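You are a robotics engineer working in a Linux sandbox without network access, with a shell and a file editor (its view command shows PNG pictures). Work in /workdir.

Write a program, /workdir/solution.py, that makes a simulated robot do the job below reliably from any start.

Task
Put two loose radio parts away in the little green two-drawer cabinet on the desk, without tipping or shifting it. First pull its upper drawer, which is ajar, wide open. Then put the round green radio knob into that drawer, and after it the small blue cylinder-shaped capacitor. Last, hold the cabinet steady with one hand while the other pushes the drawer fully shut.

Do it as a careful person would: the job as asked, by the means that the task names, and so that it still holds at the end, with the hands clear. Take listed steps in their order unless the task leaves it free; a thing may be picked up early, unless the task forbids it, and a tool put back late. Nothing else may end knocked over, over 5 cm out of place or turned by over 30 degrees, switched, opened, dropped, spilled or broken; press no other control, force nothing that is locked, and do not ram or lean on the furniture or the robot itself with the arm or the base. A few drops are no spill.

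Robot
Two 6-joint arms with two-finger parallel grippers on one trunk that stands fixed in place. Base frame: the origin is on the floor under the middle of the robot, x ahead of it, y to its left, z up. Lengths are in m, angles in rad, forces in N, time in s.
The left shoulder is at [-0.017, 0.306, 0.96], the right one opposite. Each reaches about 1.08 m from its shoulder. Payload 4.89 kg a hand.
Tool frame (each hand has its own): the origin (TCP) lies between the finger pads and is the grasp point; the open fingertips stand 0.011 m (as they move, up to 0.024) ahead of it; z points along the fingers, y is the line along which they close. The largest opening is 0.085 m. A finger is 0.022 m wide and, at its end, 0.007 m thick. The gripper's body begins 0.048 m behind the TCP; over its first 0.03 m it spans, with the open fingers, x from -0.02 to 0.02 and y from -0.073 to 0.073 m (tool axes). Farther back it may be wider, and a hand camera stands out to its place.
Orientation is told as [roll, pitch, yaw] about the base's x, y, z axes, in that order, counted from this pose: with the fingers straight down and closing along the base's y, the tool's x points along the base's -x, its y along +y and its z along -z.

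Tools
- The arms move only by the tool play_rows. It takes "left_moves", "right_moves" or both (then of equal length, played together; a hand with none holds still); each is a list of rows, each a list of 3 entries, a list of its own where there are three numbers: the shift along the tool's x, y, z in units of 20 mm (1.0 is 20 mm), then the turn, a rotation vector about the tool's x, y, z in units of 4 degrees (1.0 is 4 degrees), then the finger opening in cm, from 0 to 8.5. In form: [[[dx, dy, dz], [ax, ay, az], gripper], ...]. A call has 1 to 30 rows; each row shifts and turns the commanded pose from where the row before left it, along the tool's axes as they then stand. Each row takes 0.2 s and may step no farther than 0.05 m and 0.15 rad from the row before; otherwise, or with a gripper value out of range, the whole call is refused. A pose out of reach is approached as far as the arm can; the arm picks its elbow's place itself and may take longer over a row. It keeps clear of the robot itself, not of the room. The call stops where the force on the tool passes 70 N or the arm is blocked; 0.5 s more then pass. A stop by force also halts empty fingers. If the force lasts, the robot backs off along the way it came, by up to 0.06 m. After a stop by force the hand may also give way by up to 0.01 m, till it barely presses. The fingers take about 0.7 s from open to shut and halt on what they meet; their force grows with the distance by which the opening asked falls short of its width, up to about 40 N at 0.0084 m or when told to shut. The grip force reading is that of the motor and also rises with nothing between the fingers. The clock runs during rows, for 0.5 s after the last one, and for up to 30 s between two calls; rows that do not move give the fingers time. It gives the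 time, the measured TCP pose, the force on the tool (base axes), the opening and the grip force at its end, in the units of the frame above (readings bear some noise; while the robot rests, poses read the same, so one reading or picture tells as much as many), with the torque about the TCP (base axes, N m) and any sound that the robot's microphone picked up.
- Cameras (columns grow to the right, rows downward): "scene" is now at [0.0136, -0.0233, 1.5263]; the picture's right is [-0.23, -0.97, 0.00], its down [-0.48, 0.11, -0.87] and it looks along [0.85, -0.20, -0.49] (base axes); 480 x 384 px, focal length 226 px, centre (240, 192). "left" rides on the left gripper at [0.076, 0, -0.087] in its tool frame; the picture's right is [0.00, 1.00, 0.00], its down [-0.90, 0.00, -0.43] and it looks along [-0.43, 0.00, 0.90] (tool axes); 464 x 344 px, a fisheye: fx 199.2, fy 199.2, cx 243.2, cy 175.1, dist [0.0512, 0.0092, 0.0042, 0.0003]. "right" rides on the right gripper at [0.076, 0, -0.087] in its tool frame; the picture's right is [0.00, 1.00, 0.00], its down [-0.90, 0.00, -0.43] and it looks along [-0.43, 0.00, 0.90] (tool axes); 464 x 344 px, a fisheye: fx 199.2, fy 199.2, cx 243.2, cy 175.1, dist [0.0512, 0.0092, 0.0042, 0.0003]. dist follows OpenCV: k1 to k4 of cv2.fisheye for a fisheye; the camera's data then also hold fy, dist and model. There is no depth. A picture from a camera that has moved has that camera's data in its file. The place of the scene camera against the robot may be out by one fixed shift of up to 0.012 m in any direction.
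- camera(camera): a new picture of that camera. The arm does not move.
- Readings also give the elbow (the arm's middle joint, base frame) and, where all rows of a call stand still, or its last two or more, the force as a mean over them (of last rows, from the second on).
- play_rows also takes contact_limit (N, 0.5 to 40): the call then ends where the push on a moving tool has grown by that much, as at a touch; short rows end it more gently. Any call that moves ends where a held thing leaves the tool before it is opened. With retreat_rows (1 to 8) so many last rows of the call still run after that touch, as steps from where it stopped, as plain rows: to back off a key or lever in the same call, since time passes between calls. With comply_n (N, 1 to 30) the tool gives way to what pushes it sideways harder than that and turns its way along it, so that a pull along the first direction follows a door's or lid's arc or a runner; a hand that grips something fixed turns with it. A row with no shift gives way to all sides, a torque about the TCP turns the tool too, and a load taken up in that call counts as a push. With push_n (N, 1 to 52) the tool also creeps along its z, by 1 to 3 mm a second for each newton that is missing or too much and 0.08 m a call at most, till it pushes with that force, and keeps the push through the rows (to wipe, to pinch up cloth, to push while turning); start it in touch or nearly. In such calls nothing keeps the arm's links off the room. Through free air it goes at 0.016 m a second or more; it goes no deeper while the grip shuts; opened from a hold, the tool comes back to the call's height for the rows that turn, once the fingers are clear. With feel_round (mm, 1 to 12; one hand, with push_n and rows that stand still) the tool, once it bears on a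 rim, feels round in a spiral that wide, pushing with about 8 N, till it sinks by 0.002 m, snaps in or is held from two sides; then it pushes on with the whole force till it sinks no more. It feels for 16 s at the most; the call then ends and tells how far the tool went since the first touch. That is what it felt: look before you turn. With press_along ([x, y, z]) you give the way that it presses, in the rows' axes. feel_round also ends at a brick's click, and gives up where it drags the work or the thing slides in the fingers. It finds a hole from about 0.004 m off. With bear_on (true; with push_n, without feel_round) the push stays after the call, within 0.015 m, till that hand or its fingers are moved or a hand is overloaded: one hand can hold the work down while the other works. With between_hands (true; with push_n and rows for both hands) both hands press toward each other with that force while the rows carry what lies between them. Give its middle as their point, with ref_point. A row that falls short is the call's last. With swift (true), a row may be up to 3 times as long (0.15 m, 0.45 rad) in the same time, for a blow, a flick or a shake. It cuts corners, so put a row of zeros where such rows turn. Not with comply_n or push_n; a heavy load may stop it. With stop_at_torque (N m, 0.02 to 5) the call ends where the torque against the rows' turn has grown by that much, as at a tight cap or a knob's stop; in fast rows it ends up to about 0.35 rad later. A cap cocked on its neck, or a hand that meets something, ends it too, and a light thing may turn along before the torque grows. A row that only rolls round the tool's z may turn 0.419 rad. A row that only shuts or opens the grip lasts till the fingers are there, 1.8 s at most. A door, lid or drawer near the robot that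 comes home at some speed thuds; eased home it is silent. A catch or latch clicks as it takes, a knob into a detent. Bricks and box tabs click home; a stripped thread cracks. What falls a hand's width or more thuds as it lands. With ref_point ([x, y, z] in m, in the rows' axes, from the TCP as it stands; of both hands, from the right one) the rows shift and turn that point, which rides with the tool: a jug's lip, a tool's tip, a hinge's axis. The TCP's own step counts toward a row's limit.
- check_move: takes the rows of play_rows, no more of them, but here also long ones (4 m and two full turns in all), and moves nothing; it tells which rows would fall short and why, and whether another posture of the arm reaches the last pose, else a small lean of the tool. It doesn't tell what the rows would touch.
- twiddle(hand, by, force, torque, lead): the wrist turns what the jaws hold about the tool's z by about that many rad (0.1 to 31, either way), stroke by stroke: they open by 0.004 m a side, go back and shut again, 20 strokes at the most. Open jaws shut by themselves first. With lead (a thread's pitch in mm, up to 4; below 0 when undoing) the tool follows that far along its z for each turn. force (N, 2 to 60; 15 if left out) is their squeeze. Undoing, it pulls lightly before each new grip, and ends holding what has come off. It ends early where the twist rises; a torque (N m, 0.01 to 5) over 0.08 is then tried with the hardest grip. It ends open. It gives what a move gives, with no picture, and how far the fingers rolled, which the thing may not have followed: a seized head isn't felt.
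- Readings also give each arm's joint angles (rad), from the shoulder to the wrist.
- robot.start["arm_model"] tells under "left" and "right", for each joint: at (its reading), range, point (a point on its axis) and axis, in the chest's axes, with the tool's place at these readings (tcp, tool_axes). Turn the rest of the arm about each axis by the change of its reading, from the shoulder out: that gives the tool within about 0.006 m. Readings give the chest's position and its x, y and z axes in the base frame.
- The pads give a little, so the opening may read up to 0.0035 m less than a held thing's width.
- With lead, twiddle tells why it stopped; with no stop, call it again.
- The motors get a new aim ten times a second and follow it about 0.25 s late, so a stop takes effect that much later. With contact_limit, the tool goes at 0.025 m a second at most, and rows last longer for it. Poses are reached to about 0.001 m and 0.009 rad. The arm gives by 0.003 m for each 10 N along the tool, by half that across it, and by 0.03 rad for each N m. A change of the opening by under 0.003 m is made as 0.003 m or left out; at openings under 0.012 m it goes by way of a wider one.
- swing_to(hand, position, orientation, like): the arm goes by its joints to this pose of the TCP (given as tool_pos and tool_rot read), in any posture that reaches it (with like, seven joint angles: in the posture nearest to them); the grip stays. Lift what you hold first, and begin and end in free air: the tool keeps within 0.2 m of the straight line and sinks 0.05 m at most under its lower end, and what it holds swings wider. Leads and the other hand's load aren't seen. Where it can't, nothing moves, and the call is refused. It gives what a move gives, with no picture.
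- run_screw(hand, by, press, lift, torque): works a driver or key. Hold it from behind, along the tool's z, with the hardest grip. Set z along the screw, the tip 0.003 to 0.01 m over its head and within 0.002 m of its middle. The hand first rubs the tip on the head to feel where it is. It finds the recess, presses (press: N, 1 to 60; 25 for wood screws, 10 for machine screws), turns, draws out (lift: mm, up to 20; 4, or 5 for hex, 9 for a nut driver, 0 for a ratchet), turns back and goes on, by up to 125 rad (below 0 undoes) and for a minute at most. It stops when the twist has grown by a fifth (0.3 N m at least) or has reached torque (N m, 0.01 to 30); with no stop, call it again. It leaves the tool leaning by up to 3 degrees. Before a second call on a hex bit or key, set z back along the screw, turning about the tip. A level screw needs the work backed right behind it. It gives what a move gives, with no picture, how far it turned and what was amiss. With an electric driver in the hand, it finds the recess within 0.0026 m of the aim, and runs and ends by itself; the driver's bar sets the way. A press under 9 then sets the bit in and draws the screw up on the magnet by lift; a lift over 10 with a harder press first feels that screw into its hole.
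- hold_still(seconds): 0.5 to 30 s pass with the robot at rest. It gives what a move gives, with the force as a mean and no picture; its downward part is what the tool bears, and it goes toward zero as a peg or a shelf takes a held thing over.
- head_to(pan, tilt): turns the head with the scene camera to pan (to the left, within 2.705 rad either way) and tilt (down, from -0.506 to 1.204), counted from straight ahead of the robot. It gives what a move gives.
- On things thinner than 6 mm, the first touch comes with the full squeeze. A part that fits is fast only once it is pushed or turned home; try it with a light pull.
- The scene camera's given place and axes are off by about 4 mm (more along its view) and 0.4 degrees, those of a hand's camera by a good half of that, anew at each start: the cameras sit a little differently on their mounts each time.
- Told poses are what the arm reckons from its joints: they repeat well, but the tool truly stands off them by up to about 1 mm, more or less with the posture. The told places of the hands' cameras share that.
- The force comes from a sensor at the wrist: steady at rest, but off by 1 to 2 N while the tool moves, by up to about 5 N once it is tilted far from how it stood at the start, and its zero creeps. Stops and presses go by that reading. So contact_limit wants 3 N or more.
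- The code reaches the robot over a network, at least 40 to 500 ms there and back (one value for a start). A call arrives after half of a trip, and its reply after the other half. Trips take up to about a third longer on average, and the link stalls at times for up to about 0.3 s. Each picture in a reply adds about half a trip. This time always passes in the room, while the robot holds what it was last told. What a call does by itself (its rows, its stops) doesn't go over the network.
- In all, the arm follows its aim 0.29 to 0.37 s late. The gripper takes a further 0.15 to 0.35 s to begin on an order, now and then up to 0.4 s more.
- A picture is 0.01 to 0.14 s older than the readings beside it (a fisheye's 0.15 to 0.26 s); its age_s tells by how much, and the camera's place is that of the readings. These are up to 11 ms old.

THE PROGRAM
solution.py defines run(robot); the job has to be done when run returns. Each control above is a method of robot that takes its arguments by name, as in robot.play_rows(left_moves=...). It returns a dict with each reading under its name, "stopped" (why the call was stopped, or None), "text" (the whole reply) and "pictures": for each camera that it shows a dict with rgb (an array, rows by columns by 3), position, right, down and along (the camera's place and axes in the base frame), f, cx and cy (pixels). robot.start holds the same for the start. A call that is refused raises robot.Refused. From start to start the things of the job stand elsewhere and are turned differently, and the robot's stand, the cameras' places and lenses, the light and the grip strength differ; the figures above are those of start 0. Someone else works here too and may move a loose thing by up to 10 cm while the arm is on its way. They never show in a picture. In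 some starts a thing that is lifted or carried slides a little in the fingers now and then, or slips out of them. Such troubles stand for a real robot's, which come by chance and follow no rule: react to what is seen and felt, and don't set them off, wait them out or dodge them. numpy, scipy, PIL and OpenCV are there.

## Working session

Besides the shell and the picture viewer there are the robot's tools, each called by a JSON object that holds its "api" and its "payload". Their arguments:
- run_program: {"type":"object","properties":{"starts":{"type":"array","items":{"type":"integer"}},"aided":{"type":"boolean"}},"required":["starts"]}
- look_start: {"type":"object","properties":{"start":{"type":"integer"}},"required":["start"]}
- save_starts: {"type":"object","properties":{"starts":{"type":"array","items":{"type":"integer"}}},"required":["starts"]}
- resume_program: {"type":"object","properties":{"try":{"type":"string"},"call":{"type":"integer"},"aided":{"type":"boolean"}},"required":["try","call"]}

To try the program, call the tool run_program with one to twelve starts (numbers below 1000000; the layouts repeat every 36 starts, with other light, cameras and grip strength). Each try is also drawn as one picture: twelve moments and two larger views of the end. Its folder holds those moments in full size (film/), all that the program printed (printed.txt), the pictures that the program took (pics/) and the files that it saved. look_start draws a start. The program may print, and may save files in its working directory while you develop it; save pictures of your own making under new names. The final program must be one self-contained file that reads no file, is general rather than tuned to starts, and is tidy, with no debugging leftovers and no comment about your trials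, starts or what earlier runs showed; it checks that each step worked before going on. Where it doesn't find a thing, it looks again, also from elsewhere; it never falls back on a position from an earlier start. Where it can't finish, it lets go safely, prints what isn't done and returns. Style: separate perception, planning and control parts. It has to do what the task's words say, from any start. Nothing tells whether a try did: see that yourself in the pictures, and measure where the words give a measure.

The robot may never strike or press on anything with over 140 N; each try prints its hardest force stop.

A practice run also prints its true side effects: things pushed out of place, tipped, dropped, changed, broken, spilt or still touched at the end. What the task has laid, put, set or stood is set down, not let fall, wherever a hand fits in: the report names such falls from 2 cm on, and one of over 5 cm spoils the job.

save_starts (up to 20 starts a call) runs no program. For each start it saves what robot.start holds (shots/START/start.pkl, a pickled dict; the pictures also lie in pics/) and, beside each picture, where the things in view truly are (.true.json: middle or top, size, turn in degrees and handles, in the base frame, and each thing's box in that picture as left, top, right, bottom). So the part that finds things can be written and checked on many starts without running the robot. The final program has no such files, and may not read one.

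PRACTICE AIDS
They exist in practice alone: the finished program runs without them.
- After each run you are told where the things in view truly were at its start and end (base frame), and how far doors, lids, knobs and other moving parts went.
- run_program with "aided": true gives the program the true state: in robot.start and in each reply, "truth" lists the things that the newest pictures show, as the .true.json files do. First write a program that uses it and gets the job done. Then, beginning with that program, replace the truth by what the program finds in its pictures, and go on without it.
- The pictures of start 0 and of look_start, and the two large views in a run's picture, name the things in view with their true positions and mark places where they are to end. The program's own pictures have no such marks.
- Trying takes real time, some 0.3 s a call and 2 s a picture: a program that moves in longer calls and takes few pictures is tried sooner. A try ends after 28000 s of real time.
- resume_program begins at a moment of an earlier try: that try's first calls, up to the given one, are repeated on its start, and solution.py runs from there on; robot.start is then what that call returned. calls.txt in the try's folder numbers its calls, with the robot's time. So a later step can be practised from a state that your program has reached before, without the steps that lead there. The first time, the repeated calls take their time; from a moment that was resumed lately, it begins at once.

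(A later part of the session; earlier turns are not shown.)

```bash
cd /workdir; cat src/3_planning.py
```

```text
# ======================================================================================
# Planning
# ======================================================================================

TRAVEL_HEIGHT = CABINET_TOP + 0.035        # hands go from place to place above the cabinet's top
LEAST_MARGIN = 0.4                         # share of the wanted clearances that a plan must keep
NO_BOXES = np.zeros((0, 2, 3))
ANY_YAW = (-np.pi, np.pi)

# A pose to be checked. The whole hand keeps off the solid boxes; its fingers' ends may meet the touched ones.
Check = namedtuple("Check", "pose solid touched", defaults=(NO_BOXES,))
Plan = namedtuple("Plan", "hand motion choice cost margin")


def columns(choice):
    return np.moveaxis(choice, -1, 0)


def lean(pose):
    return np.arccos(np.clip(-pose.axes[..., 2, 2], -1, 1))


def lowest(pose, opening):
    """Height of the hand's lowest point."""
    hand = gripper(opening)
    return (pose.carry(hand.centres)[..., 2] - hand.radii).min(-1)


def way_out(pose, share):
    """A direction between straight up (share 0) and back along the fingers (share 1)."""
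    return unit((1 - share[..., None]) * UP - share[..., None] * pose.axes[..., 2])


def raised(pose, opening, direction=UP):
    """The pose drawn back until the whole hand is at travelling height."""
    rise = np.maximum(DESK_HEIGHT + TRAVEL_HEIGHT - lowest(pose, opening), 0)
    return pose.moved(direction * (rise / direction[..., 2])[..., None])


def between(a, b, share):
    return a.moved((b.point - a.point) * share)


def blindness(pose, points, boxes=NO_BOXES, frame=None):
    """How badly the hand's camera sees the points (0 is well): they may be too far off its gaze, or behind boxes."""
    eye = pose.carry(EYE[None])
    off = np.arccos(np.clip(dot(unit(points - eye), pose.turn(GAZE)[..., None, :]), -1, 1))
    blind = ramp(off, 0.55, 1.1).mean(-1)
    if len(boxes):
        sight = points + (eye - points) * np.linspace(0.1, 0.9, 14)[:, None]
        blind = blind + ramp(box_distance(frame.to_local(sight), boxes).min(-1), 0.02, -0.02) * 3
    return blind


def touch_front(axes, balls, across, height, way, border=0.0):
    """Put these balls (centres about the tool's point, radii) at a place on the drawer's front, in the cabinet's frame.

    They meet the plane x = 0, a border within the front's edges, when going this way (1 or -1) along x.
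    """
    centres, radii = balls
    tips = np.take_along_axis(centres, (centres[..., 2] - radii).argmin(-1)[..., None, None], -2)[..., 0, :]
    point = np.stack([np.zeros_like(across), across, height], -1) - tips * [0, 1, 1]
    over = np.hypot(np.maximum(centres[..., 2] + point[..., 2:] - FRONT_TOP + border, 0),
                    np.maximum(np.abs(centres[..., 1] + point[..., 1:2]) - FRONT_HALF + border, 0))
    ahead = np.where(over < radii, way * centres[..., 0] + np.sqrt(np.abs(radii ** 2 - over ** 2)), -1)
    return point - way * ahead.max(-1)[..., None] * [1, 0, 0]


class Motion:
    """A family of hand paths, one for each choice of a few numbers within bounds.

    path gives the key poses; the first and the last are at travelling height. checks gives the poses
    to be tested for clearance, dislike how much a choice is to be avoided otherwise.
    """

    opening, part, held = FULLY_OPEN, None, None

    def touching(self):
        """Which of the hand's balls may meet what is touched."""
        return gripper(self.opening).blade


class Carry(Motion):
    """A hand on its way from place to place, with what it holds."""

    def __init__(self, opening, held):
        self.opening, self.held = opening, held


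class Look(Motion):
    """Point the hand's camera at a place.

    Given a spin of the wrist, it looks from straight above. Else it looks at a slant, past the cabinet,
    so that the side of a standing part shows, and from another side than an earlier view.
    """

    bounds = (ANY_YAW, (-0.9, 0.9), (-1.1, 1.1), (0.22, 0.55))

    def __init__(self, target, spin=None, earlier=None):
        self.target, self.spin = target, spin
        self.shunned = unit(target - earlier.origin) if earlier else UP

    def path(self, choice, world):
        yaw, roll, pitch, distance = columns(choice)
        axes = orient(yaw, roll, pitch)
        return [Pose(self.target - distance[..., None] * (axes @ GAZE) - axes @ EYE, axes)]

    def checks(self, path, world):
        return [Check(path[0], world.cabinet.boxes)]

    def dislike(self, choice, path, joints, world):
        slant = np.arccos(np.clip(-path[0].turn(GAZE)[..., 2], -1, 1))
        cost = 3 * np.abs(choice[..., 3] - 0.28)
        cost += 100 * np.maximum(DESK_HEIGHT + TRAVEL_HEIGHT - lowest(path[0], self.opening), 0)
        if self.spin is not None:
            return cost + slant ** 2 + (joints[..., 5] - self.spin) ** 2
        return (cost + 6 * (slant - 0.45) ** 2 + 0.5 * lean(path[0]) ** 2 + 0.02 * joints[..., 5] ** 2
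                + ramp(path[0].turn(GAZE) @ self.shunned, 0.8, 1.0)
                + blindness(path[0], self.target[None], world.cabinet.sheets, world.cabinet))


class Touch(Motion):
    """A motion made with the shut fingers, or with one finger of the open hand, which reaches a little farther."""

    OPENINGS = (0.0, 0.06)

    def __init__(self, opening):
        self.opening = opening

    def touching(self):
        hand = gripper(self.opening)
        return hand.blade & ((hand.side > 0) | (self.opening == 0))


class Hold(Touch):
    """Set the fingertips on the cabinet's top, as nearly as can be at a given x."""

    bounds = (ANY_YAW, (-1.5, 1.5), (-1.55, 1.55), (-0.075, 0.075), (-0.055, 0.055), (0, 0.8))

    def __init__(self, opening, aim):
        super().__init__(opening)
        self.aim = aim

    def path(self, choice, world):
        yaw, roll, pitch, x, y, share = columns(choice)
        axes, hand, tips = orient(yaw, roll, pitch), gripper(self.opening), self.touching()
        balls = hand.centres[tips] @ np.swapaxes(axes, -1, -2) - hand.radii[tips, None] * UP
        tip = np.take_along_axis(balls, balls[..., 2].argmin(-1)[..., None, None], -2)[..., 0, :]
        touch = world.cabinet.pose(np.stack([x, y, np.full_like(x, CABINET_TOP)], -1) - tip, axes)
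        over = touch.moved(0.006 * UP)
        return [raised(over, self.opening, way_out(over, share)), over, touch]

    def checks(self, path, world):
        above, over, touch = path
        boxes = np.r_[world.cabinet.boxes[1:], world.cabinet.slid(TRAVEL).boxes[1:]]
        return [Check(pose, boxes, world.cabinet.body[:1]) for pose in (touch, between(over, above, 0.4), above)]

    def dislike(self, choice, path, joints, world):
        x, y = columns(choice)[3:5]
        inside = np.minimum(HALF_LENGTH - np.abs(x), HALF_WIDTH - np.abs(y))
        return 0.3 * lean(path[2]) ** 2 + 5 * np.exp(-inside / 0.008) + 2 * np.hypot(x - self.aim, y) + 30 * self.opening


class Pull(Motion):
    """Hook one finger behind the drawer's front and draw it out."""

    opening = 0.045
    bounds = (ANY_YAW, (-0.9, 0.9), (-1.0, 1.0), (-0.035, 0.035), (0.180, 0.188), (0.003, 0.016), (0, 1))

    def path(self, choice, world):
        yaw, roll, pitch, across, height, play, share = columns(choice)
        axes, hand, cabinet = orient(yaw, roll, pitch), gripper(self.opening), world.cabinet
        finger = hand.blade & (hand.side > 0)
        mirror = np.where(axes[..., :1, 1:2] > 0, [1, -1, 1], 1)
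        balls = (hand.centres[finger] * mirror) @ np.swapaxes(axes, -1, -2), hand.radii[finger]
        shut = cabinet.pose(touch_front(axes, balls, across, height, 1) + [FRONT_INNER, 0, 0], axes)
        hook = shut.moved((cabinet.slide - play[..., None]) * cabinet.outward)
        pulled = shut.moved((TRAVEL - 0.003) * cabinet.outward)
        free = pulled.moved(-play[..., None] * cabinet.outward)
        up = way_out(hook, share)
        return [raised(hook, self.opening, up), hook, pulled, free, raised(free, self.opening, up)]

    def checks(self, path, world):
        above, hook, pulled, free, away = path
        ajar, wide = world.cabinet, world.cabinet.slid(TRAVEL - 0.003)
        rest = np.r_[wide.body, wide.walls[:2], wide.handles]
        return [Check(hook, ajar.boxes), Check(between(hook, above, 0.15), ajar.boxes), Check(between(hook, above, 0.3), ajar.boxes),
                Check(above, ajar.boxes), Check(pulled, rest, wide.front), Check(away, wide.boxes)]

    def dislike(self, choice, path, joints, world):
        yaw, roll, pitch, across, height, _, _ = columns(choice)
        return (np.cos(yaw) ** 2 + roll ** 2 + 0.5 * pitch ** 2 + 8 * np.abs(across) + 1.5 * ((height - 0.180) / 0.008) ** 2
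                + blindness(path[0], world.cabinet.landmarks))


class Push(Touch):
    """Push the drawer's front in, to a given slide."""

    bounds = (ANY_YAW, (-1.3, 1.3), (-1.4, 1.4), (-0.054, 0.054), (0.160, 0.187))

    def __init__(self, opening, slide):
        super().__init__(opening)
        self.slide = slide

    def contact(self, choice, border=0.0):
        """The tool's pose, in the cabinet's frame, with the fingers against the shut drawer."""
        yaw, roll, pitch, across, height = columns(choice)
        axes, hand, tips = orient(yaw, roll, pitch), gripper(self.opening), self.touching()
        balls = hand.centres[tips] @ np.swapaxes(axes, -1, -2), hand.radii[tips]
        return Pose(touch_front(axes, balls, across, height, -1, border) + [FRONT_OUTER, 0, 0], axes)

    def path(self, choice, world):
        cabinet = world.cabinet
        shut = cabinet.pose(*self.contact(choice))
        before, home, free = (shut.moved(out * cabinet.outward) for out in (cabinet.slide + 0.014, self.slide, self.slide + 0.014))
        return [raised(before, self.opening), before, home, free, raised(free, self.opening)]

    def checks(self, path, world):
        above, before, home, free, away = path
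        now, then = world.cabinet, world.cabinet.slid(self.slide)
        return [Check(above, now.boxes), Check(before, now.boxes), Check(between(before, above, 0.4), now.boxes),
                Check(home, then.handles, np.r_[then.front, then.body]), Check(home.moved(0.002 * now.outward), then.body),
                Check(away, then.boxes)]

    def dislike(self, choice, path, joints, world):
        back = np.maximum(path[1].axes[..., 2] @ world.cabinet.outward + 0.2, 0)
        across, height = columns(choice)[3:]
        slip = (self.contact(choice, -0.003).point - self.contact(choice, 0.005).point)[..., 0]  # were it to slide off an edge
        return (0.3 * lean(path[1]) ** 2 + 2 * back ** 2 + 1200 * across ** 2 + 1000 * slip + 20 * np.abs(height - 0.172) + 30 * self.opening
                + blindness(path[0], world.cabinet.landmarks))


class Grasp(Motion):
    """Take a part between the finger pads, closing across its axis."""

    opening = 0.054
    bounds = (ANY_YAW, (-0.15, 0.15), (-1.3, 1.3), (-0.008, 0.008), (0, 1), (0.05, 0.22))

    def __init__(self, part):
        self.part = part

    def path(self, choice, world):
        yaw, roll, pitch, aside, share, back = columns(choice)
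        part, axes, tip = self.part, orient(yaw, roll, pitch), fingertip(self.part.kind.grip_width)
        height = part.foot + (part.kind.tip_height if part.upright else 0.004) + 0.012 * np.abs(roll)
        height = height + tip * np.cos(pitch) + 0.011 * np.abs(np.sin(pitch))
        pads = (tip - 0.011) * axes[..., 2] + aside[..., None] * axes[..., 0]
        take = Pose((part.centre - pads) * [1, 1, 0] + height[..., None] * UP, axes)
        out = way_out(take, share)
        near, clear = take.moved(0.05 * out), take.moved(back[..., None] * out)
        return [raised(clear, self.opening), clear, near, take]

    def checks(self, path, world):
        above, clear, near, take = path
        poses = take, between(take, near, 0.5), near, between(near, clear, 0.5), between(clear, above, 0.3), between(clear, above, 0.65), above
        return [Check(pose, world.cabinet.boxes) for pose in poses]

    def dislike(self, choice, path, joints, world):
        roll, pitch, aside, share, back = columns(choice)[1:]
        askew = 0 if self.part.upright else 30 * (path[3].axes[..., 1] @ self.part.axis) ** 2
        sight = [blindness(pose, self.part.centre[None], world.cabinet.sheets, world.cabinet) for pose in (path[0], path[2])]
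        return (pitch ** 2 + askew + 10 * np.abs(roll) + 200 * np.abs(aside) + 0.2 * (1 - share) + 0.5 * back
                + 0.2 * sight[0] + sight[1])

    def held_part(self, take):
        """The part in the tool's frame, once the fingers have centred it."""
        return Part(self.part.kind, (self.part.centre - take.point) @ take.axes * [1, 0, 1], self.part.axis @ take.axes)


class SetDown(Motion):
    """Lower a held part onto the drawer's floor, or onto the desk near a given place."""

    def __init__(self, held, place=None):
        self.held, self.place = held, place
        self.opening = held.kind.grip_width + 0.010
        area = ((0.095, 0.18), (-0.035, 0.035)) if place is None else ((-0.005, 0.005), (-0.005, 0.005))
        self.bounds = (ANY_YAW, (-0.6, 0.6), (-1.3, 1.3), *area, (0, 1))

    def path(self, choice, world):
        yaw, roll, pitch, x, y, share = columns(choice)
        frame, floor = (world.cabinet, TRAY_FLOOR) if self.place is None else (Frame(*self.place[:2], 0.0), 0.0)
        axes = orient(yaw, roll, pitch)
        centre = axes @ self.held.centre
        under = np.minimum(centre[..., 2] - self.held.depth((axes @ self.held.axis)[..., 2]),
                           lowest(Pose(np.zeros_like(centre), axes), self.held.kind.grip_width))
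        down = frame.pose(np.stack([x - centre[..., 0], y - centre[..., 1], floor - under], -1), axes)
        above = raised(down, self.opening, way_out(down, share))
        return [above, down, above]

    def checks(self, path, world):
        cabinet = world.cabinet
        boxes = np.r_[cabinet.body, cabinet.front, cabinet.walls] if self.place is None else cabinet.boxes
        return [Check(between(path[1], path[0], share), boxes) for share in (0, 0.1, 0.2, 0.35, 0.55, 1)]

    def dislike(self, choice, path, joints, world):
        tilt = np.abs(np.arcsin(np.clip(path[1].turn(self.held.axis)[..., 2], -1, 1)) - (np.pi / 2 if self.held.axis[2] ** 2 > 0.05 else 0))
        cost = 2 * tilt ** 2 + 0.2 * lean(path[1]) ** 2
        if self.place is not None:
            return cost
        cabinet = world.cabinet
        x, y = columns(choice)[3:5]
        cost += 300 * np.maximum(x - (FRONT_INNER + cabinet.slide - 0.018), 0) + 0.5 * blindness(path[0], cabinet.landmarks)
        if self.held.kind is KNOB:  # leave the middle free for the capacitor
            cost += 4 * np.exp(-(np.hypot(x - FRONT_INNER - cabinet.slide / 2, y) / 0.016) ** 2)
        return cost


def strain(margins):
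    """A cost that rises steeply as a margin (1: as much as wanted) runs out."""
    return 10 * (np.exp(-3 * np.maximum(margins, 0)) - 3 * np.minimum(margins, 0)).sum(-1)


class Planner:
    """Chooses, for a motion, the numbers that keep an arm in reach and clear of everything."""

    def __init__(self, arms, world, rng):
        self.arms, self.world, self.rng = arms, world, rng

    def margins(self, hand, joints, spare, check, motion, other):
        """Each clearance at a pose, as a share of what is wanted. other is the other arm, as balls."""
        arm, world, shape = self.arms[hand], self.world, gripper(motion.opening)
        _, (links, thick) = arm.forward(joints)
        centres, radii, blade = shape.centres, shape.radii, motion.touching()
        if motion.held:
            centres, radii, blade = np.r_[centres, [motion.held.centre]], np.r_[radii, motion.held.bulk], np.r_[blade, True]
        balls, rough = check.pose.carry(centres), (check.pose.carry(shape.rough_centres), shape.rough_radii)
        busy = motion.held or motion.part
        parts = [(part.centre[None], [part.bulk]) for kind, part in world.parts.items() if not busy or kind is not busy.kind]

        def gap(frame, boxes, points, sizes):
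            return (box_distance(frame.to_local(points), boxes) - sizes).min(-1)

        return np.stack([
            np.where(spare > 0, (joints[..., 2] - 0.02) / 0.17, spare / 0.004),
            np.minimum(joints - Arm.RANGE[0], Arm.RANGE[1] - joints)[..., [0, 1, 3, 4, 5]].min(-1) / 0.15,
            gap(world.desk, KEEP_OUT, links, thick) / 0.03,
            gap(world.desk, KEEP_OUT, balls, radii) / 0.015,
            ((links[..., 2] - thick).min(-1) - DESK_HEIGHT) / 0.03,
            ((balls[..., 2] - radii)[..., ~blade].min(-1) - DESK_HEIGHT) / 0.01,
            gap(world.cabinet, np.r_[check.solid, check.touched], links, thick) / 0.012,
            np.minimum(gap(world.cabinet, check.solid, balls, radii),
                       gap(world.cabinet, check.touched, balls[..., ~blade, :], radii[~blade])) / 0.005,
            ball_gap((balls, radii), join_balls(parts)) / 0.005 if parts else np.full_like(spare, 9),
            ball_gap(rough, (links[..., :18, :], thick[:18])) / 0.02,
            ball_gap(join_balls([(links, thick), rough]), other) / 0.03], -1)

    def rate(self, hand, motion, choice, other):
        """The cost and the least margin of a choice, or of many."""
        path = motion.path(choice, self.world)
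        checks = motion.checks(path, self.world)
        postures = [self.arms[hand].inverse(check.pose) for check in checks]
        margins = np.min([self.margins(hand, *posture, check, motion, other) for posture, check in zip(postures, checks)], 0)
        return strain(margins) + motion.dislike(choice, path, postures[0][0], self.world), margins.min(-1)

    def plan(self, hand, motion, other):
        """The best plan found; where room is tight the search goes on for longer."""
        plans = []
        for count, rounds in ((800, 14), (2000, 20), (2000, 20)):
            choice, _ = search(lambda trials: self.rate(hand, motion, trials, other)[0], *np.transpose(motion.bounds),
                               self.rng, count, rounds)
            plans.append(Plan(hand, motion, choice, *self.rate(hand, motion, choice, other)))
            best = min(plans, key=lambda plan: plan.cost)
            if not -1.5 < best.margin < 0.8:
                break
        return best

    def swept(self, plan):
        """The room that an arm takes up during a plan, as balls."""
        arm, path = self.arms[plan.hand], plan.motion.path(plan.choice, self.world)
        poses = path + [between(a, b, 0.5) for a, b in zip(path, path[1:])]
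        centres, radii = join_balls([arm.balls(arm.inverse(pose)[0], plan.motion.opening, rough=True) for pose in poses])
        _, kept = np.unique(np.round(np.c_[centres / 0.025, radii / 0.01]), axis=0, return_index=True)
        return centres[kept], radii[kept]

    def plan_any(self, hand, motions, other):
        """The best plan among several motions; later ones are tried only while the earlier ones come out poorly."""
        plans = []
        for motion in motions:
            if all(plan.cost > 4 for plan in plans):
                plans.append(self.plan(hand, motion, other))
        return min(plans, key=lambda plan: plan.cost)

    def plan_pair(self, works, aim):
        """Plans (hold, work): one hand holds the cabinet near x = aim, the other does one of these motions. Or None."""
        nobody, holds, pairs = (np.full((1, 3), 9.0), np.zeros(1)), [Hold(opening, aim) for opening in Touch.OPENINGS], []
        alone = [(self.plan_any(OTHER[hand], holds, nobody), self.plan_any(hand, works, nobody)) for hand in HANDS]
        for plans in sorted(alone, key=lambda plans: sum(plan.cost for plan in plans)):
            for first, second in (plans, plans[::-1]):
                if min(first.margin, second.margin) < LEAST_MARGIN or any(
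                        a.cost + b.cost < first.cost + second.cost + 0.7 for a, b in pairs):
                    continue
                for _ in range(2):
                    first, second = self.plan(second.hand, second.motion, self.swept(first)), first
                if min(first.margin, second.margin) >= LEAST_MARGIN:
                    pairs.append((first, second) if first.motion in holds else (second, first))
        return min(pairs, key=lambda pair: pair[0].cost + pair[1].cost, default=None)

    def route(self, hand, start, goal, motion, other):
        """Poses that lead from one set of joints to another above the cabinet's top, or None."""
        arm, boxes = self.arms[hand], self.world.cabinet.boxes

        def joints_along(detours, count):
            share = np.linspace(0, 1, count)[:, None]
            bends = np.sin(np.pi * share * [1, 2])
            return start + share * (goal - start) + bends @ detours.reshape(*detours.shape[:-1], 2, 6)

        def margins(joints):
            pose, _ = arm.forward(joints)
            height = (lowest(pose, motion.opening) - DESK_HEIGHT - CABINET_TOP) / 0.025
            found = self.margins(hand, joints, np.ones_like(height), Check(pose, boxes), motion, other)
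            return np.concatenate([found, height[..., None]], -1)

        wanted = np.minimum(margins(np.array([start, goal])).min(0), 1.3)

        def shortfall(detours, count):
            return np.maximum(wanted - margins(joints_along(detours, count)), 0).max(-2).sum(-1)

        detour, bound = np.zeros(12), np.r_[0.7, 0.7, 0.7, 1.0, 1.0, 1.0, np.full(6, 0.35)]
        if shortfall(detour, 60) > 0.1:
            detour, _ = search(lambda trials: 5 * shortfall(trials, 20) + np.linalg.norm(trials, axis=1), -bound, bound, self.rng, 500, 14)
            if shortfall(detour, 60) > 0.5:
                return None
        poses, _ = arm.forward(joints_along(detour, 400))
        return [Pose(*pose) for pose in zip(*poses)]
```

```bash
cd /workdir; cat src/4_control.py
```

```text
# ======================================================================================
# Control
# ======================================================================================

ROW_SHIFT, ROW_TURN, MOST_ROWS = 0.02, np.radians(4), 30
BUMP = 6.0             # a push on the hand that ends a move near things
TOUCH = 3.5            # a push that counts as having touched, in slow moves
HOLD_FORCE = 22.0


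def turn_between(a, b):
    return Rotation.from_matrix(a.axes.T @ b.axes).as_rotvec()


class Body:
    """The robot: its latest readings, its cameras, and the moves of one hand at a time."""

    def __init__(self, robot):
        self.robot, self.reading = robot, robot.start
        self.arms = {hand: Arm(robot.start["arm_model"][hand], np.array(robot.start["chest position"])) for hand in HANDS}
        self.orders = dict.fromkeys(HANDS, FULLY_OPEN)
        self.mounts = {camera: np.zeros(6) for camera in (*HANDS, "scene")}

    def pose(self, hand):
        turn = Rotation.from_euler("xyz", self.reading[f"{hand}_tool_rot"]).as_matrix()
        return Pose(np.array(self.reading[f"{hand}_tool_pos"]), turn * [-1, 1, -1])

    def joints(self, hand):
        return np.delete(self.reading[f"{hand}_joint angles"], 2)

    def width(self, hand):
        return round(float(np.clip(self.reading[f"{hand}_width"], 0, FULLY_OPEN)), 3)

    def force(self, hand):
        return np.array(self.reading.get(f"{hand}_mean force", self.reading[f"{hand}_force"]))

    def balls(self, hand, rough=True):
        return self.arms[hand].balls(self.joints(hand), self.width(hand), rough)

    def view(self, camera, picture=None):
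        picture = picture or self.robot.camera(camera=camera)["pictures"][camera]
        return View(picture, join_balls([self.balls(hand, rough=False) for hand in HANDS])).remounted(self.mounts[camera])

    def turn_head(self, pan, tilt):
        self.reading = self.robot.head_to(pan=pan, tilt=tilt)

    def play(self, hand, poses, rest=0, **options):
        """Go through these poses, one row each, then rest for some rows. Gives why it stopped, or None."""
        poses = [self.pose(hand), *poses]
        poses += poses[-1:] * rest
        rows = [[((b.point - a.point) @ a.axes / ROW_SHIFT).tolist(), (turn_between(a, b) / ROW_TURN).tolist(), 100 * self.orders[hand]]
                for a, b in zip(poses, poses[1:])]
        for first in range(0, len(rows), MOST_ROWS):
            try:
                self.reading = self.robot.play_rows(**{f"{hand}_moves": rows[first:first + MOST_ROWS]}, **options)
            except self.robot.Refused as refusal:
                raise Trouble(f"a move was refused: {refusal}") from None
            if self.reading["stopped"]:
                return self.reading["stopped"]
        return None

    def follow(self, hand, poses):
        """Go along a finely sampled path in free air, speeding up and slowing down gently."""
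        steps = [max(np.linalg.norm(b.point - a.point) / 0.035, np.linalg.norm(turn_between(a, b)) / 0.11)
                 for a, b in zip(poses, poses[1:])]
        done = np.cumsum([0, *steps])
        pace = np.minimum(np.bartlett(int(done[-1]) + 6)[1:-1] * (done[-1] + 5) / 6, 1)
        marks = np.searchsorted(done, np.cumsum(pace) / pace.sum() * done[-1]).clip(0, len(poses) - 1)
        return self.play(hand, [poses[mark] for mark in marks], rest=2)

    def line(self, hand, goal, step=0.02, **options):
        """Go straight to a pose, by about this much in a row."""
        start = self.pose(hand)
        shift, turn = goal.point - start.point, turn_between(start, goal)
        count = int(max(np.linalg.norm(shift) / step, np.linalg.norm(turn) / 0.1)) + 1
        return self.play(hand, [Pose(start.point + share * shift, start.axes @ Rotation.from_rotvec(share * turn).as_matrix())
                                for share in np.linspace(0, 1, count + 1)[1:]], **options)

    def miss(self, hand, goal):
        return np.linalg.norm(goal.point - self.pose(hand).point)

    def trim(self, hand, goal):
        """Take out what is left of an error, and check that the hand is there."""
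        if self.miss(hand, goal) > 0.001:
            self.line(hand, goal, rest=2, contact_limit=BUMP)
        if self.miss(hand, goal) > 0.004:
            raise Trouble(f"the {hand} hand did not get to its place")

    def grip(self, hand, opening, rest=5):
        self.orders[hand] = opening
        self.play(hand, [], rest)

    def bear_down(self, hand):
        """Press straight down, and go on doing so until this hand next moves."""
        self.play(hand, [], 10, push_n=HOLD_FORCE, press_along=(-UP @ self.pose(hand).axes).tolist(), bear_on=True)


class Pilot:
    """Takes the hands along planned ways, and remembers how to get them out again."""

    def __init__(self, body, planner):
        self.body, self.planner = body, planner
        self.rests = {hand: body.joints(hand) for hand in HANDS}
        self.ways_out = {hand: [] for hand in HANDS}
        self.held = dict.fromkeys(HANDS)

    def plan(self, hand, *motions):
        """A plan for this hand with the other one at rest; None if there is no room for it."""
        other = self.body.arms[OTHER[hand]].balls(self.rests[OTHER[hand]], FULLY_OPEN, rough=True)
        plan = self.planner.plan_any(hand, motions, other)
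        return plan if plan.margin >= LEAST_MARGIN else None

    def path(self, plan):
        return plan.motion.path(plan.choice, self.planner.world)

    def check_hold(self, hand):
        if self.held[hand] and not 0.008 < self.body.width(hand) < 0.034:
            kind, self.held[hand] = self.held[hand].kind, None
            self.planner.world.lose(kind)
            raise Trouble(f"the {kind.name} is not in the fingers")

    def travel(self, hand, joints, opening=FULLY_OPEN):
        """Go to these joint angles above the cabinet's top; an empty hand takes the opening on the way."""
        body = self.body
        self.back_out(hand)
        if not self.held[hand]:
            body.orders[hand] = opening
        if np.abs(joints - body.joints(hand)).max() < 0.01:
            return body.grip(hand, body.orders[hand])
        poses = self.planner.route(hand, body.joints(hand), joints, Carry(body.width(hand), self.held[hand]), body.balls(OTHER[hand]))
        if poses is None:
            raise Trouble(f"there is no clear way for the {hand} arm")
        stopped = body.follow(hand, poses)
        if stopped:
            body.grip(hand, body.orders[hand])
        self.check_hold(hand)
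        if stopped or body.miss(hand, poses[-1]) > 0.01:
            raise Trouble(f"the {hand} arm was stopped on its way: {stopped}")

    def rest(self, hand):
        if np.abs(self.rests[hand] - self.body.joints(hand)).max() > 0.05:
            self.travel(hand, self.rests[hand])

    def begin(self, *plans):
        """Go to where the plans begin, one hand after the other; the second hand makes way first."""
        self.rest(OTHER[plans[0].hand])
        for plan in plans:
            self.travel(plan.hand, self.body.arms[plan.hand].inverse(self.path(plan)[0])[0], plan.motion.opening)

    def advance(self, hand, goal, step=0.02, limit=BUMP):
        """Go straight on among things until the goal or a touch. Gives whether something was touched."""
        self.ways_out[hand].append(self.body.pose(hand))
        stopped = self.body.line(hand, goal, step, rest=2, contact_limit=limit)
        if stopped and self.held[hand]:
            self.body.grip(hand, 0.0)
        self.check_hold(hand)
        return bool(stopped)

    def reach(self, hand, goal):
        """Go straight to a goal that should be free."""
        if self.advance(hand, goal):
            raise Trouble(f"the {hand} hand met something on its way in")
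        self.body.trim(hand, goal)

    def back_out(self, hand):
        """Go back up the way the hand came."""
        while self.ways_out[hand]:
            goal = self.ways_out[hand].pop()
            if self.body.line(hand, goal, 0.012):
                self.body.grip(hand, self.body.orders[hand])
                self.body.line(hand, goal, 0.012, contact_limit=2 * BUMP)
        self.check_hold(hand)
```

```bash
cd /workdir; cat src/5_job.py
```

```text
# ======================================================================================
# The job
# ======================================================================================

ATTEMPTS = 8
WIDE_OPEN, SHUT = TRAVEL - 0.012, 0.004


def survey(body, rng):
    """Find the desk and, roughly, the cabinet; look around with the head if the first pictures don't show them."""
    views = [body.view(camera, picture) for camera, picture in body.robot.start["pictures"].items()]
    for pan in (0.0, -0.6, 0.6, -1.2, 1.2, None):
        desk = find_desk(views, rng)
        place = spot_cabinet(views, desk) if desk else None
        if place is not None:
            return World(desk, Cabinet(*place[:2], 0.0, AJAR))
        if pan is not None:
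            body.turn_head(pan, 0.6)
            views.append(body.view("scene"))
    raise Trouble("the desk or the cabinet is nowhere to be seen")


class Job:
    """The steps of the task. Each checks its result and raises Trouble if it is to be tried again."""

    def __init__(self, robot):
        self.rng, self.body = np.random.default_rng(0), Body(robot)
        self.world = survey(self.body, self.rng)
        self.planner = Planner(self.body.arms, self.world, self.rng)
        self.pilot = Pilot(self.body, self.planner)
        self.scout = self.hands_by_nearness(self.world.cabinet.origin)[0]
        self.last_seen = {kind: self.world.desk.to_base([0.2, 0.05, 0]) for kind in KINDS}

    def hands_by_nearness(self, point):
        return sorted(HANDS, key=lambda hand: np.linalg.norm(point - self.body.arms[hand].base))

    def loose(self):
        held = [part.kind for part in self.pilot.held.values() if part]
        return [kind for kind in KINDS if kind not in self.world.stored and kind not in held]

    # ---- looking ----

    def look(self, hands, motion):
        for hand in hands:
            plan = self.pilot.plan(hand, motion)
            if plan:
                self.pilot.begin(plan)
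                return self.body.view(hand)
        raise Trouble("no hand can look there")

    def measure_cabinet(self, spins=(-0.8, 0.8), mount_spread=(1e-5, 1e-5)):
        """Look at the cabinet from above with the hand turned in several ways, and fit it to all those views."""
        world, views = self.world, []
        for spin in spins * 4:
            view = self.look([self.scout], Look(world.cabinet.middle, spin))
            found, agreement = locate_cabinet(view, world.cabinet, self.rng)
            if agreement < 0.55:
                continue
            views = [*views, view] if found.offset_from(world.cabinet) < 0.025 else [view]
            world.move_cabinet(found)
            if len(views) >= len(spins):
                found, mount, agreement = fit_cabinet(views[-len(spins):], found, mount_spread)
                if agreement > 0.62:
                    world.move_cabinet(found)
                    self.body.mounts[self.scout] += mount
                    for view in views:
                        world.note(view.remounted(mount), self.loose())
                    return
        raise Trouble("the cabinet cannot be made out")

    def confirm_cabinet(self, hand):
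        """Check from where the hand is that the cabinet still stands where it was measured; else measure it anew."""
        before, view = self.world.cabinet, self.body.view(hand)
        start = before if hand == self.scout else settle_cabinet(view, before, self.rng)
        found, _, agreement = fit_cabinet([view], start)
        if agreement > 0.6 and found.slid(before.slide).offset_from(before) < (0.006 if hand == self.scout else 0.015):
            return True
        self.measure_cabinet()
        if self.world.cabinet.offset_from(before) > 0.004:
            raise Trouble("the cabinet has been moved")
        return False

    def approach(self, *plans):
        """Bring the hands to where their plans at the cabinet begin, and make sure that it has not moved meanwhile."""
        self.pilot.begin(*plans)
        if not self.confirm_cabinet(plans[-1].hand):
            self.pilot.begin(*plans)

    def sight(self, kind, place):
        """Look at a place, from two sides if need be. Gives a view that shows the part there, or None."""
        world, view = self.world, None
        for _ in range(2):
            world.forget(kind)
            view = self.look(self.hands_by_nearness(place), Look(place, earlier=view))
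            world.note(view, self.loose())
            if kind in world.parts and np.linalg.norm(world.parts[kind].centre - place) < 0.04:
                self.last_seen[kind] = world.parts[kind].centre
                return view
            if world.trust.get(kind, 0) > 0.6:
                break
        return None

    def search_on(self, kind):
        """Look at the nearest place that has not been seen yet; when there is none, begin anew."""
        world = self.world
        places = world.unseen_places(kind)
        if not len(places):
            world.lookalikes[kind] = np.zeros((0, 3))
            world.lose(kind)
            return self.measure_cabinet()
        place = places[np.linalg.norm(places - self.last_seen[kind], axis=1).argmin()]
        world.unseen[kind] &= np.linalg.norm(world.places - place, axis=1) > 0.035
        world.note(self.look(self.hands_by_nearness(place), Look(place)), self.loose())

    def find(self, kind):
        """Look at where a part was seen, and search for it if it is not there. Gives a near view of it."""
        world = self.world
        if kind in world.lifted and kind not in world.parts:  # it may have fallen into the drawer
            place = world.cabinet.to_base([FRONT_INNER + world.cabinet.slide / 2, 0, TRAY_FLOOR])
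            world.note(self.look(self.hands_by_nearness(place), Look(place)), self.loose())
        for _ in range(20):
            if kind not in world.parts:
                self.search_on(kind)
            elif view := self.sight(kind, world.parts[kind].centre):
                return view
        raise Trouble(f"the {kind.name} is nowhere to be seen")

    def inspect(self, plan, views):
        """Refit the part that is to be grasped to the newest close view, and to the earlier ones that agree with it."""
        world, expected, view = self.world, plan.motion.part, self.body.view(plan.hand)
        kind = expected.kind
        spots = [place for _, place in spot_parts(view, kind, world.desk, world.cabinet)
                 if np.linalg.norm(place - expected.centre) < 0.02]
        if not spots:
            world.lose(kind)
            world.note(view, self.loose())
            raise Trouble(f"the {kind.name} is no longer where it was")
        views.append(view)
        part, overlap = fit_part(views, kind, spots[0], self.rng)
        if overlap < 0.3:
            world.lookalikes[kind] = np.r_[world.lookalikes[kind], spots[:1]]
            world.lose(kind)
            raise Trouble(f"that is not the {kind.name}")
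        world.put(part)
        plan.motion.part = part
        askew = not part.upright and abs(part.axis @ self.body.pose(plan.hand).axes[:, 1]) > 0.3
        if askew or self.planner.rate(plan.hand, plan.motion, plan.choice, self.body.balls(OTHER[plan.hand]))[1] < LEAST_MARGIN / 2:
            raise Trouble(f"the {kind.name} has to be taken another way")

    # ---- the drawer ----

    def hold_cabinet(self, hold):
        _, over, touch = self.pilot.path(hold)
        self.pilot.reach(hold.hand, over)
        free = self.body.force(hold.hand)
        if not self.pilot.advance(hold.hand, touch.moved(-0.006 * UP), 0.001, TOUCH):
            raise Trouble("the holding hand did not meet the cabinet")
        self.body.bear_down(hold.hand)
        if (self.body.force(hold.hand) - free)[2] < HOLD_FORCE / 3:
            raise Trouble("the holding hand does not bear on the cabinet")

    def ready_pair(self, pair):
        """Bring both hands over their places and have the holding one bear down on the cabinet."""
        hold, work = pair
        self.approach(*sorted(pair, key=lambda plan: plan.hand == self.scout))
        self.hold_cabinet(hold)
        if not self.confirm_cabinet(work.hand):
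            self.pilot.begin(*pair)
            self.hold_cabinet(hold)

    def release_pair(self, pair, slide):
        self.world.move_cabinet(self.world.cabinet.slid(slide))
        for plan in pair[::-1]:
            self.pilot.back_out(plan.hand)
        self.measure_cabinet()

    def pull_drawer(self):
        """Pull the drawer wide open, with the other hand steadying the cabinet if it can reach."""
        pilot, cabinet = self.pilot, self.world.cabinet
        plans = self.planner.plan_pair([Pull()], -0.025)
        if plans:
            self.ready_pair(plans)
        else:
            plans = (pilot.plan(self.scout, Pull()),)
            if plans[0] is None:
                raise Trouble("no hand can get behind the drawer's front")
            self.approach(*plans)
        hand = plans[-1].hand
        above, hook, pulled, free, away = pilot.path(plans[-1])
        pilot.reach(hand, between(hook, above, 0.7))
        pilot.reach(hand, hook)
        self.body.line(hand, pulled, 0.003, rest=2, contact_limit=22)
        short = (pulled.point - self.body.pose(hand).point) @ cabinet.outward
        pilot.ways_out[hand] = [pose.moved(-short * cabinet.outward) for pose in (away, free)]
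        self.release_pair(plans, max(TRAVEL - 0.003 - short, cabinet.slide))
        if self.world.cabinet.slide < WIDE_OPEN:
            raise Trouble("the drawer is not wide open yet")

    def push_drawer(self, slide):
        """Push the drawer in to this slide while the other hand holds the cabinet; to 0, it is eased home."""
        pilot, body, cabinet = self.pilot, self.body, self.world.cabinet
        pair = self.planner.plan_pair([Push(opening, slide) for opening in Touch.OPENINGS], 0.025)
        if pair is None:
            raise Trouble("the hands cannot hold the cabinet and push its drawer at once")
        self.ready_pair(pair)
        hand = pair[1].hand
        _, before, home, free, away = pilot.path(pair[1])
        pilot.reach(hand, before)
        stopped = body.line(hand, home.moved(0.005 * cabinet.outward), 0.004, rest=2, contact_limit=22)
        if not stopped and slide == 0:
            body.line(hand, home.moved(-0.005 * cabinet.outward), 0.0004, contact_limit=4.5)
        short = (body.pose(hand).point - home.point) @ cabinet.outward
        pilot.ways_out[hand] = [pose.moved(short * cabinet.outward) for pose in (away, free)]
        self.release_pair(pair, np.clip(slide + short, 0, cabinet.slide))

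    # ---- the parts ----

    def plan_grasp(self, part):
        """The best grasp, by a hand that can then reach into the drawer with the part upright if there is one."""
        plans = []
        for hand in self.hands_by_nearness(part.centre):
            plan = self.pilot.plan(hand, Grasp(part))
            if plan:
                plans.append(plan._replace(cost=plan.cost + (hand != self.scout) * 1.5))
        return min(plans, key=lambda plan: plan.cost, default=None)

    def pick_up(self, plan, view):
        pilot, hand, views = self.pilot, plan.hand, [view]
        pilot.begin(plan)
        _, clear, near, _ = pilot.path(plan)
        pilot.reach(hand, clear)
        pilot.reach(hand, near)
        self.inspect(plan, views)
        _, _, near, take = pilot.path(plan)
        pilot.reach(hand, between(take, near, 0.7))
        if pilot.advance(hand, take, 0.003):
            if self.body.miss(hand, take) > 0.012:
                raise Trouble("the fingers met something on the way down")
            self.body.line(hand, self.body.pose(hand).moved(0.004 * UP))
        self.body.grip(hand, 0.0, 8)
        pilot.held[hand] = plan.motion.held_part(self.body.pose(hand))
        self.world.lose(plan.motion.part.kind)
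        pilot.check_hold(hand)
        self.world.lifted.add(plan.motion.part.kind)
        pilot.back_out(hand)

    def set_down(self, plan):
        """Lower the held part until it touches, and let go. Gives where it then is."""
        pilot, body, hand = self.pilot, self.body, plan.hand
        above, down, _ = pilot.path(plan)
        body.trim(hand, above)
        touched = (pilot.advance(hand, between(down, above, 0.011 / (above.point - down.point)[2]), 0.004)
                   or pilot.advance(hand, down.moved(-0.011 * UP), 0.0008, TOUCH))
        if not touched or body.miss(hand, down) > 0.016:
            self.measure_cabinet()
            raise Trouble("the part did not touch down where it should")
        held, pose, pilot.held[hand] = pilot.held[hand], body.pose(hand), None
        body.grip(hand, body.width(hand) + 0.010, 6)
        pilot.back_out(hand)
        return Part(held.kind, pose.carry(held.centre[None])[0], pose.turn(held.axis))

    def set_aside(self, hand):
        """Put the held part on a free place of the desk that is handy for the hand nearest the cabinet."""
        held = self.pilot.held[hand]
        places = self.world.free_places(held.kind)
        far = np.maximum(np.linalg.norm(places - self.body.arms[self.scout].base, axis=1), 0.8)
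        for place in places[np.argsort(3 * far + np.linalg.norm(places - self.last_seen[held.kind], axis=1))][:24:3]:
            plan = self.pilot.plan(hand, SetDown(held, place))
            if plan:
                self.pilot.begin(plan)
                return self.world.put(self.set_down(plan))
        raise Trouble(f"there is no free place for the {held.kind.name}")

    def clear_the_way(self):
        """Before the drawer comes out over them, move such parts aside as could not be taken afterwards."""
        world = self.world
        for kind in self.loose():
            if kind not in world.parts or box_distance(world.cabinet.to_local(world.parts[kind].centre + 0.1 * UP),
                                                       world.cabinet.slid(TRAVEL).floor) < 0.08:
                view = self.find(kind)
                ajar, world.cabinet = world.cabinet, world.cabinet.slid(TRAVEL)
                later, world.cabinet = self.plan_grasp(world.parts[kind]), ajar
                now = None if later and later.cost < 3 else self.plan_grasp(world.parts[kind])
                if now and (later is None or now.cost < later.cost - 2):
                    self.pick_up(now, view)
                    self.set_aside(now.hand)

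    # ---- the steps ----

    def study_cabinet(self):
        self.measure_cabinet((-1.9, 0.0, 1.9), (0.0013, 0.003))

    def open_drawer(self):
        if self.world.cabinet.slide < WIDE_OPEN:
            self.let_go()
            self.clear_the_way()
            self.pull_drawer()

    def put_away(self, kind):
        world, pilot = self.world, self.pilot
        self.open_drawer()
        if kind in self.loose():
            view = self.find(kind)
            if world.cabinet.holds(world.parts[kind].centre):
                return world.stored.add(kind)
            plan = self.plan_grasp(world.parts[kind])
            if plan is None:
                self.push_drawer(AJAR)
                raise Trouble(f"the {kind.name} cannot be taken with the drawer open")
            self.pick_up(plan, view)
        hand = next(hand for hand in HANDS if pilot.held[hand])
        plan = pilot.plan(hand, SetDown(pilot.held[hand]))
        if plan is None:
            self.set_aside(hand)
            raise Trouble(f"the {kind.name} has to be taken anew to get into the drawer")
        self.approach(plan)
        felt = self.set_down(plan)
        if not self.sight(kind, felt.centre) and world.trust.get(kind, 0) < 0.6:
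            world.put(felt)
        if not world.cabinet.holds(world.parts[kind].centre):
            raise Trouble(f"the {kind.name} is not in the drawer")
        world.stored.add(kind)

    def shut_drawer(self):
        self.push_drawer(0.0)
        if self.world.cabinet.slide > SHUT:
            raise Trouble("the drawer is not fully shut yet")

    def let_go(self):
        for hand in HANDS:
            if self.pilot.held[hand]:
                self.set_aside(hand)

    def withdraw(self):
        self.let_go()
        for hand in self.hands_by_nearness(self.world.cabinet.origin):
            self.pilot.back_out(hand)
        for hand in self.hands_by_nearness(self.world.cabinet.origin):
            self.pilot.rest(hand)

    def attempt(self, step):
        """Try a step until it works, backing the hands out after each trouble. Gives whether it did."""
        for _ in range(ATTEMPTS):
            try:
                for hand in HANDS:
                    self.pilot.back_out(hand)
                step()
                return True
            except Trouble as trouble:
                print(f"Trying again: {trouble}.")
        return False


def run(robot):
    names = ["measure the cabinet", "open the drawer", "put the knob in", "put the capacitor in", "shut the drawer"]
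    try:
        job = Job(robot)
    except Trouble as trouble:
        return print(f"Nothing is done: {trouble}.")
    steps = [job.study_cabinet, job.open_drawer, lambda: job.put_away(KNOB), lambda: job.put_away(CAPACITOR), job.shut_drawer]
    done = next((index for index, step in enumerate(steps) if not job.attempt(step)), len(steps))
    left = names[done:] + ([] if job.attempt(job.withdraw) else ["take the hands clear"])
    print("Not done: " + ", ".join(left) + "." if left else "Done: both parts are in the drawer, and it is shut.")
```

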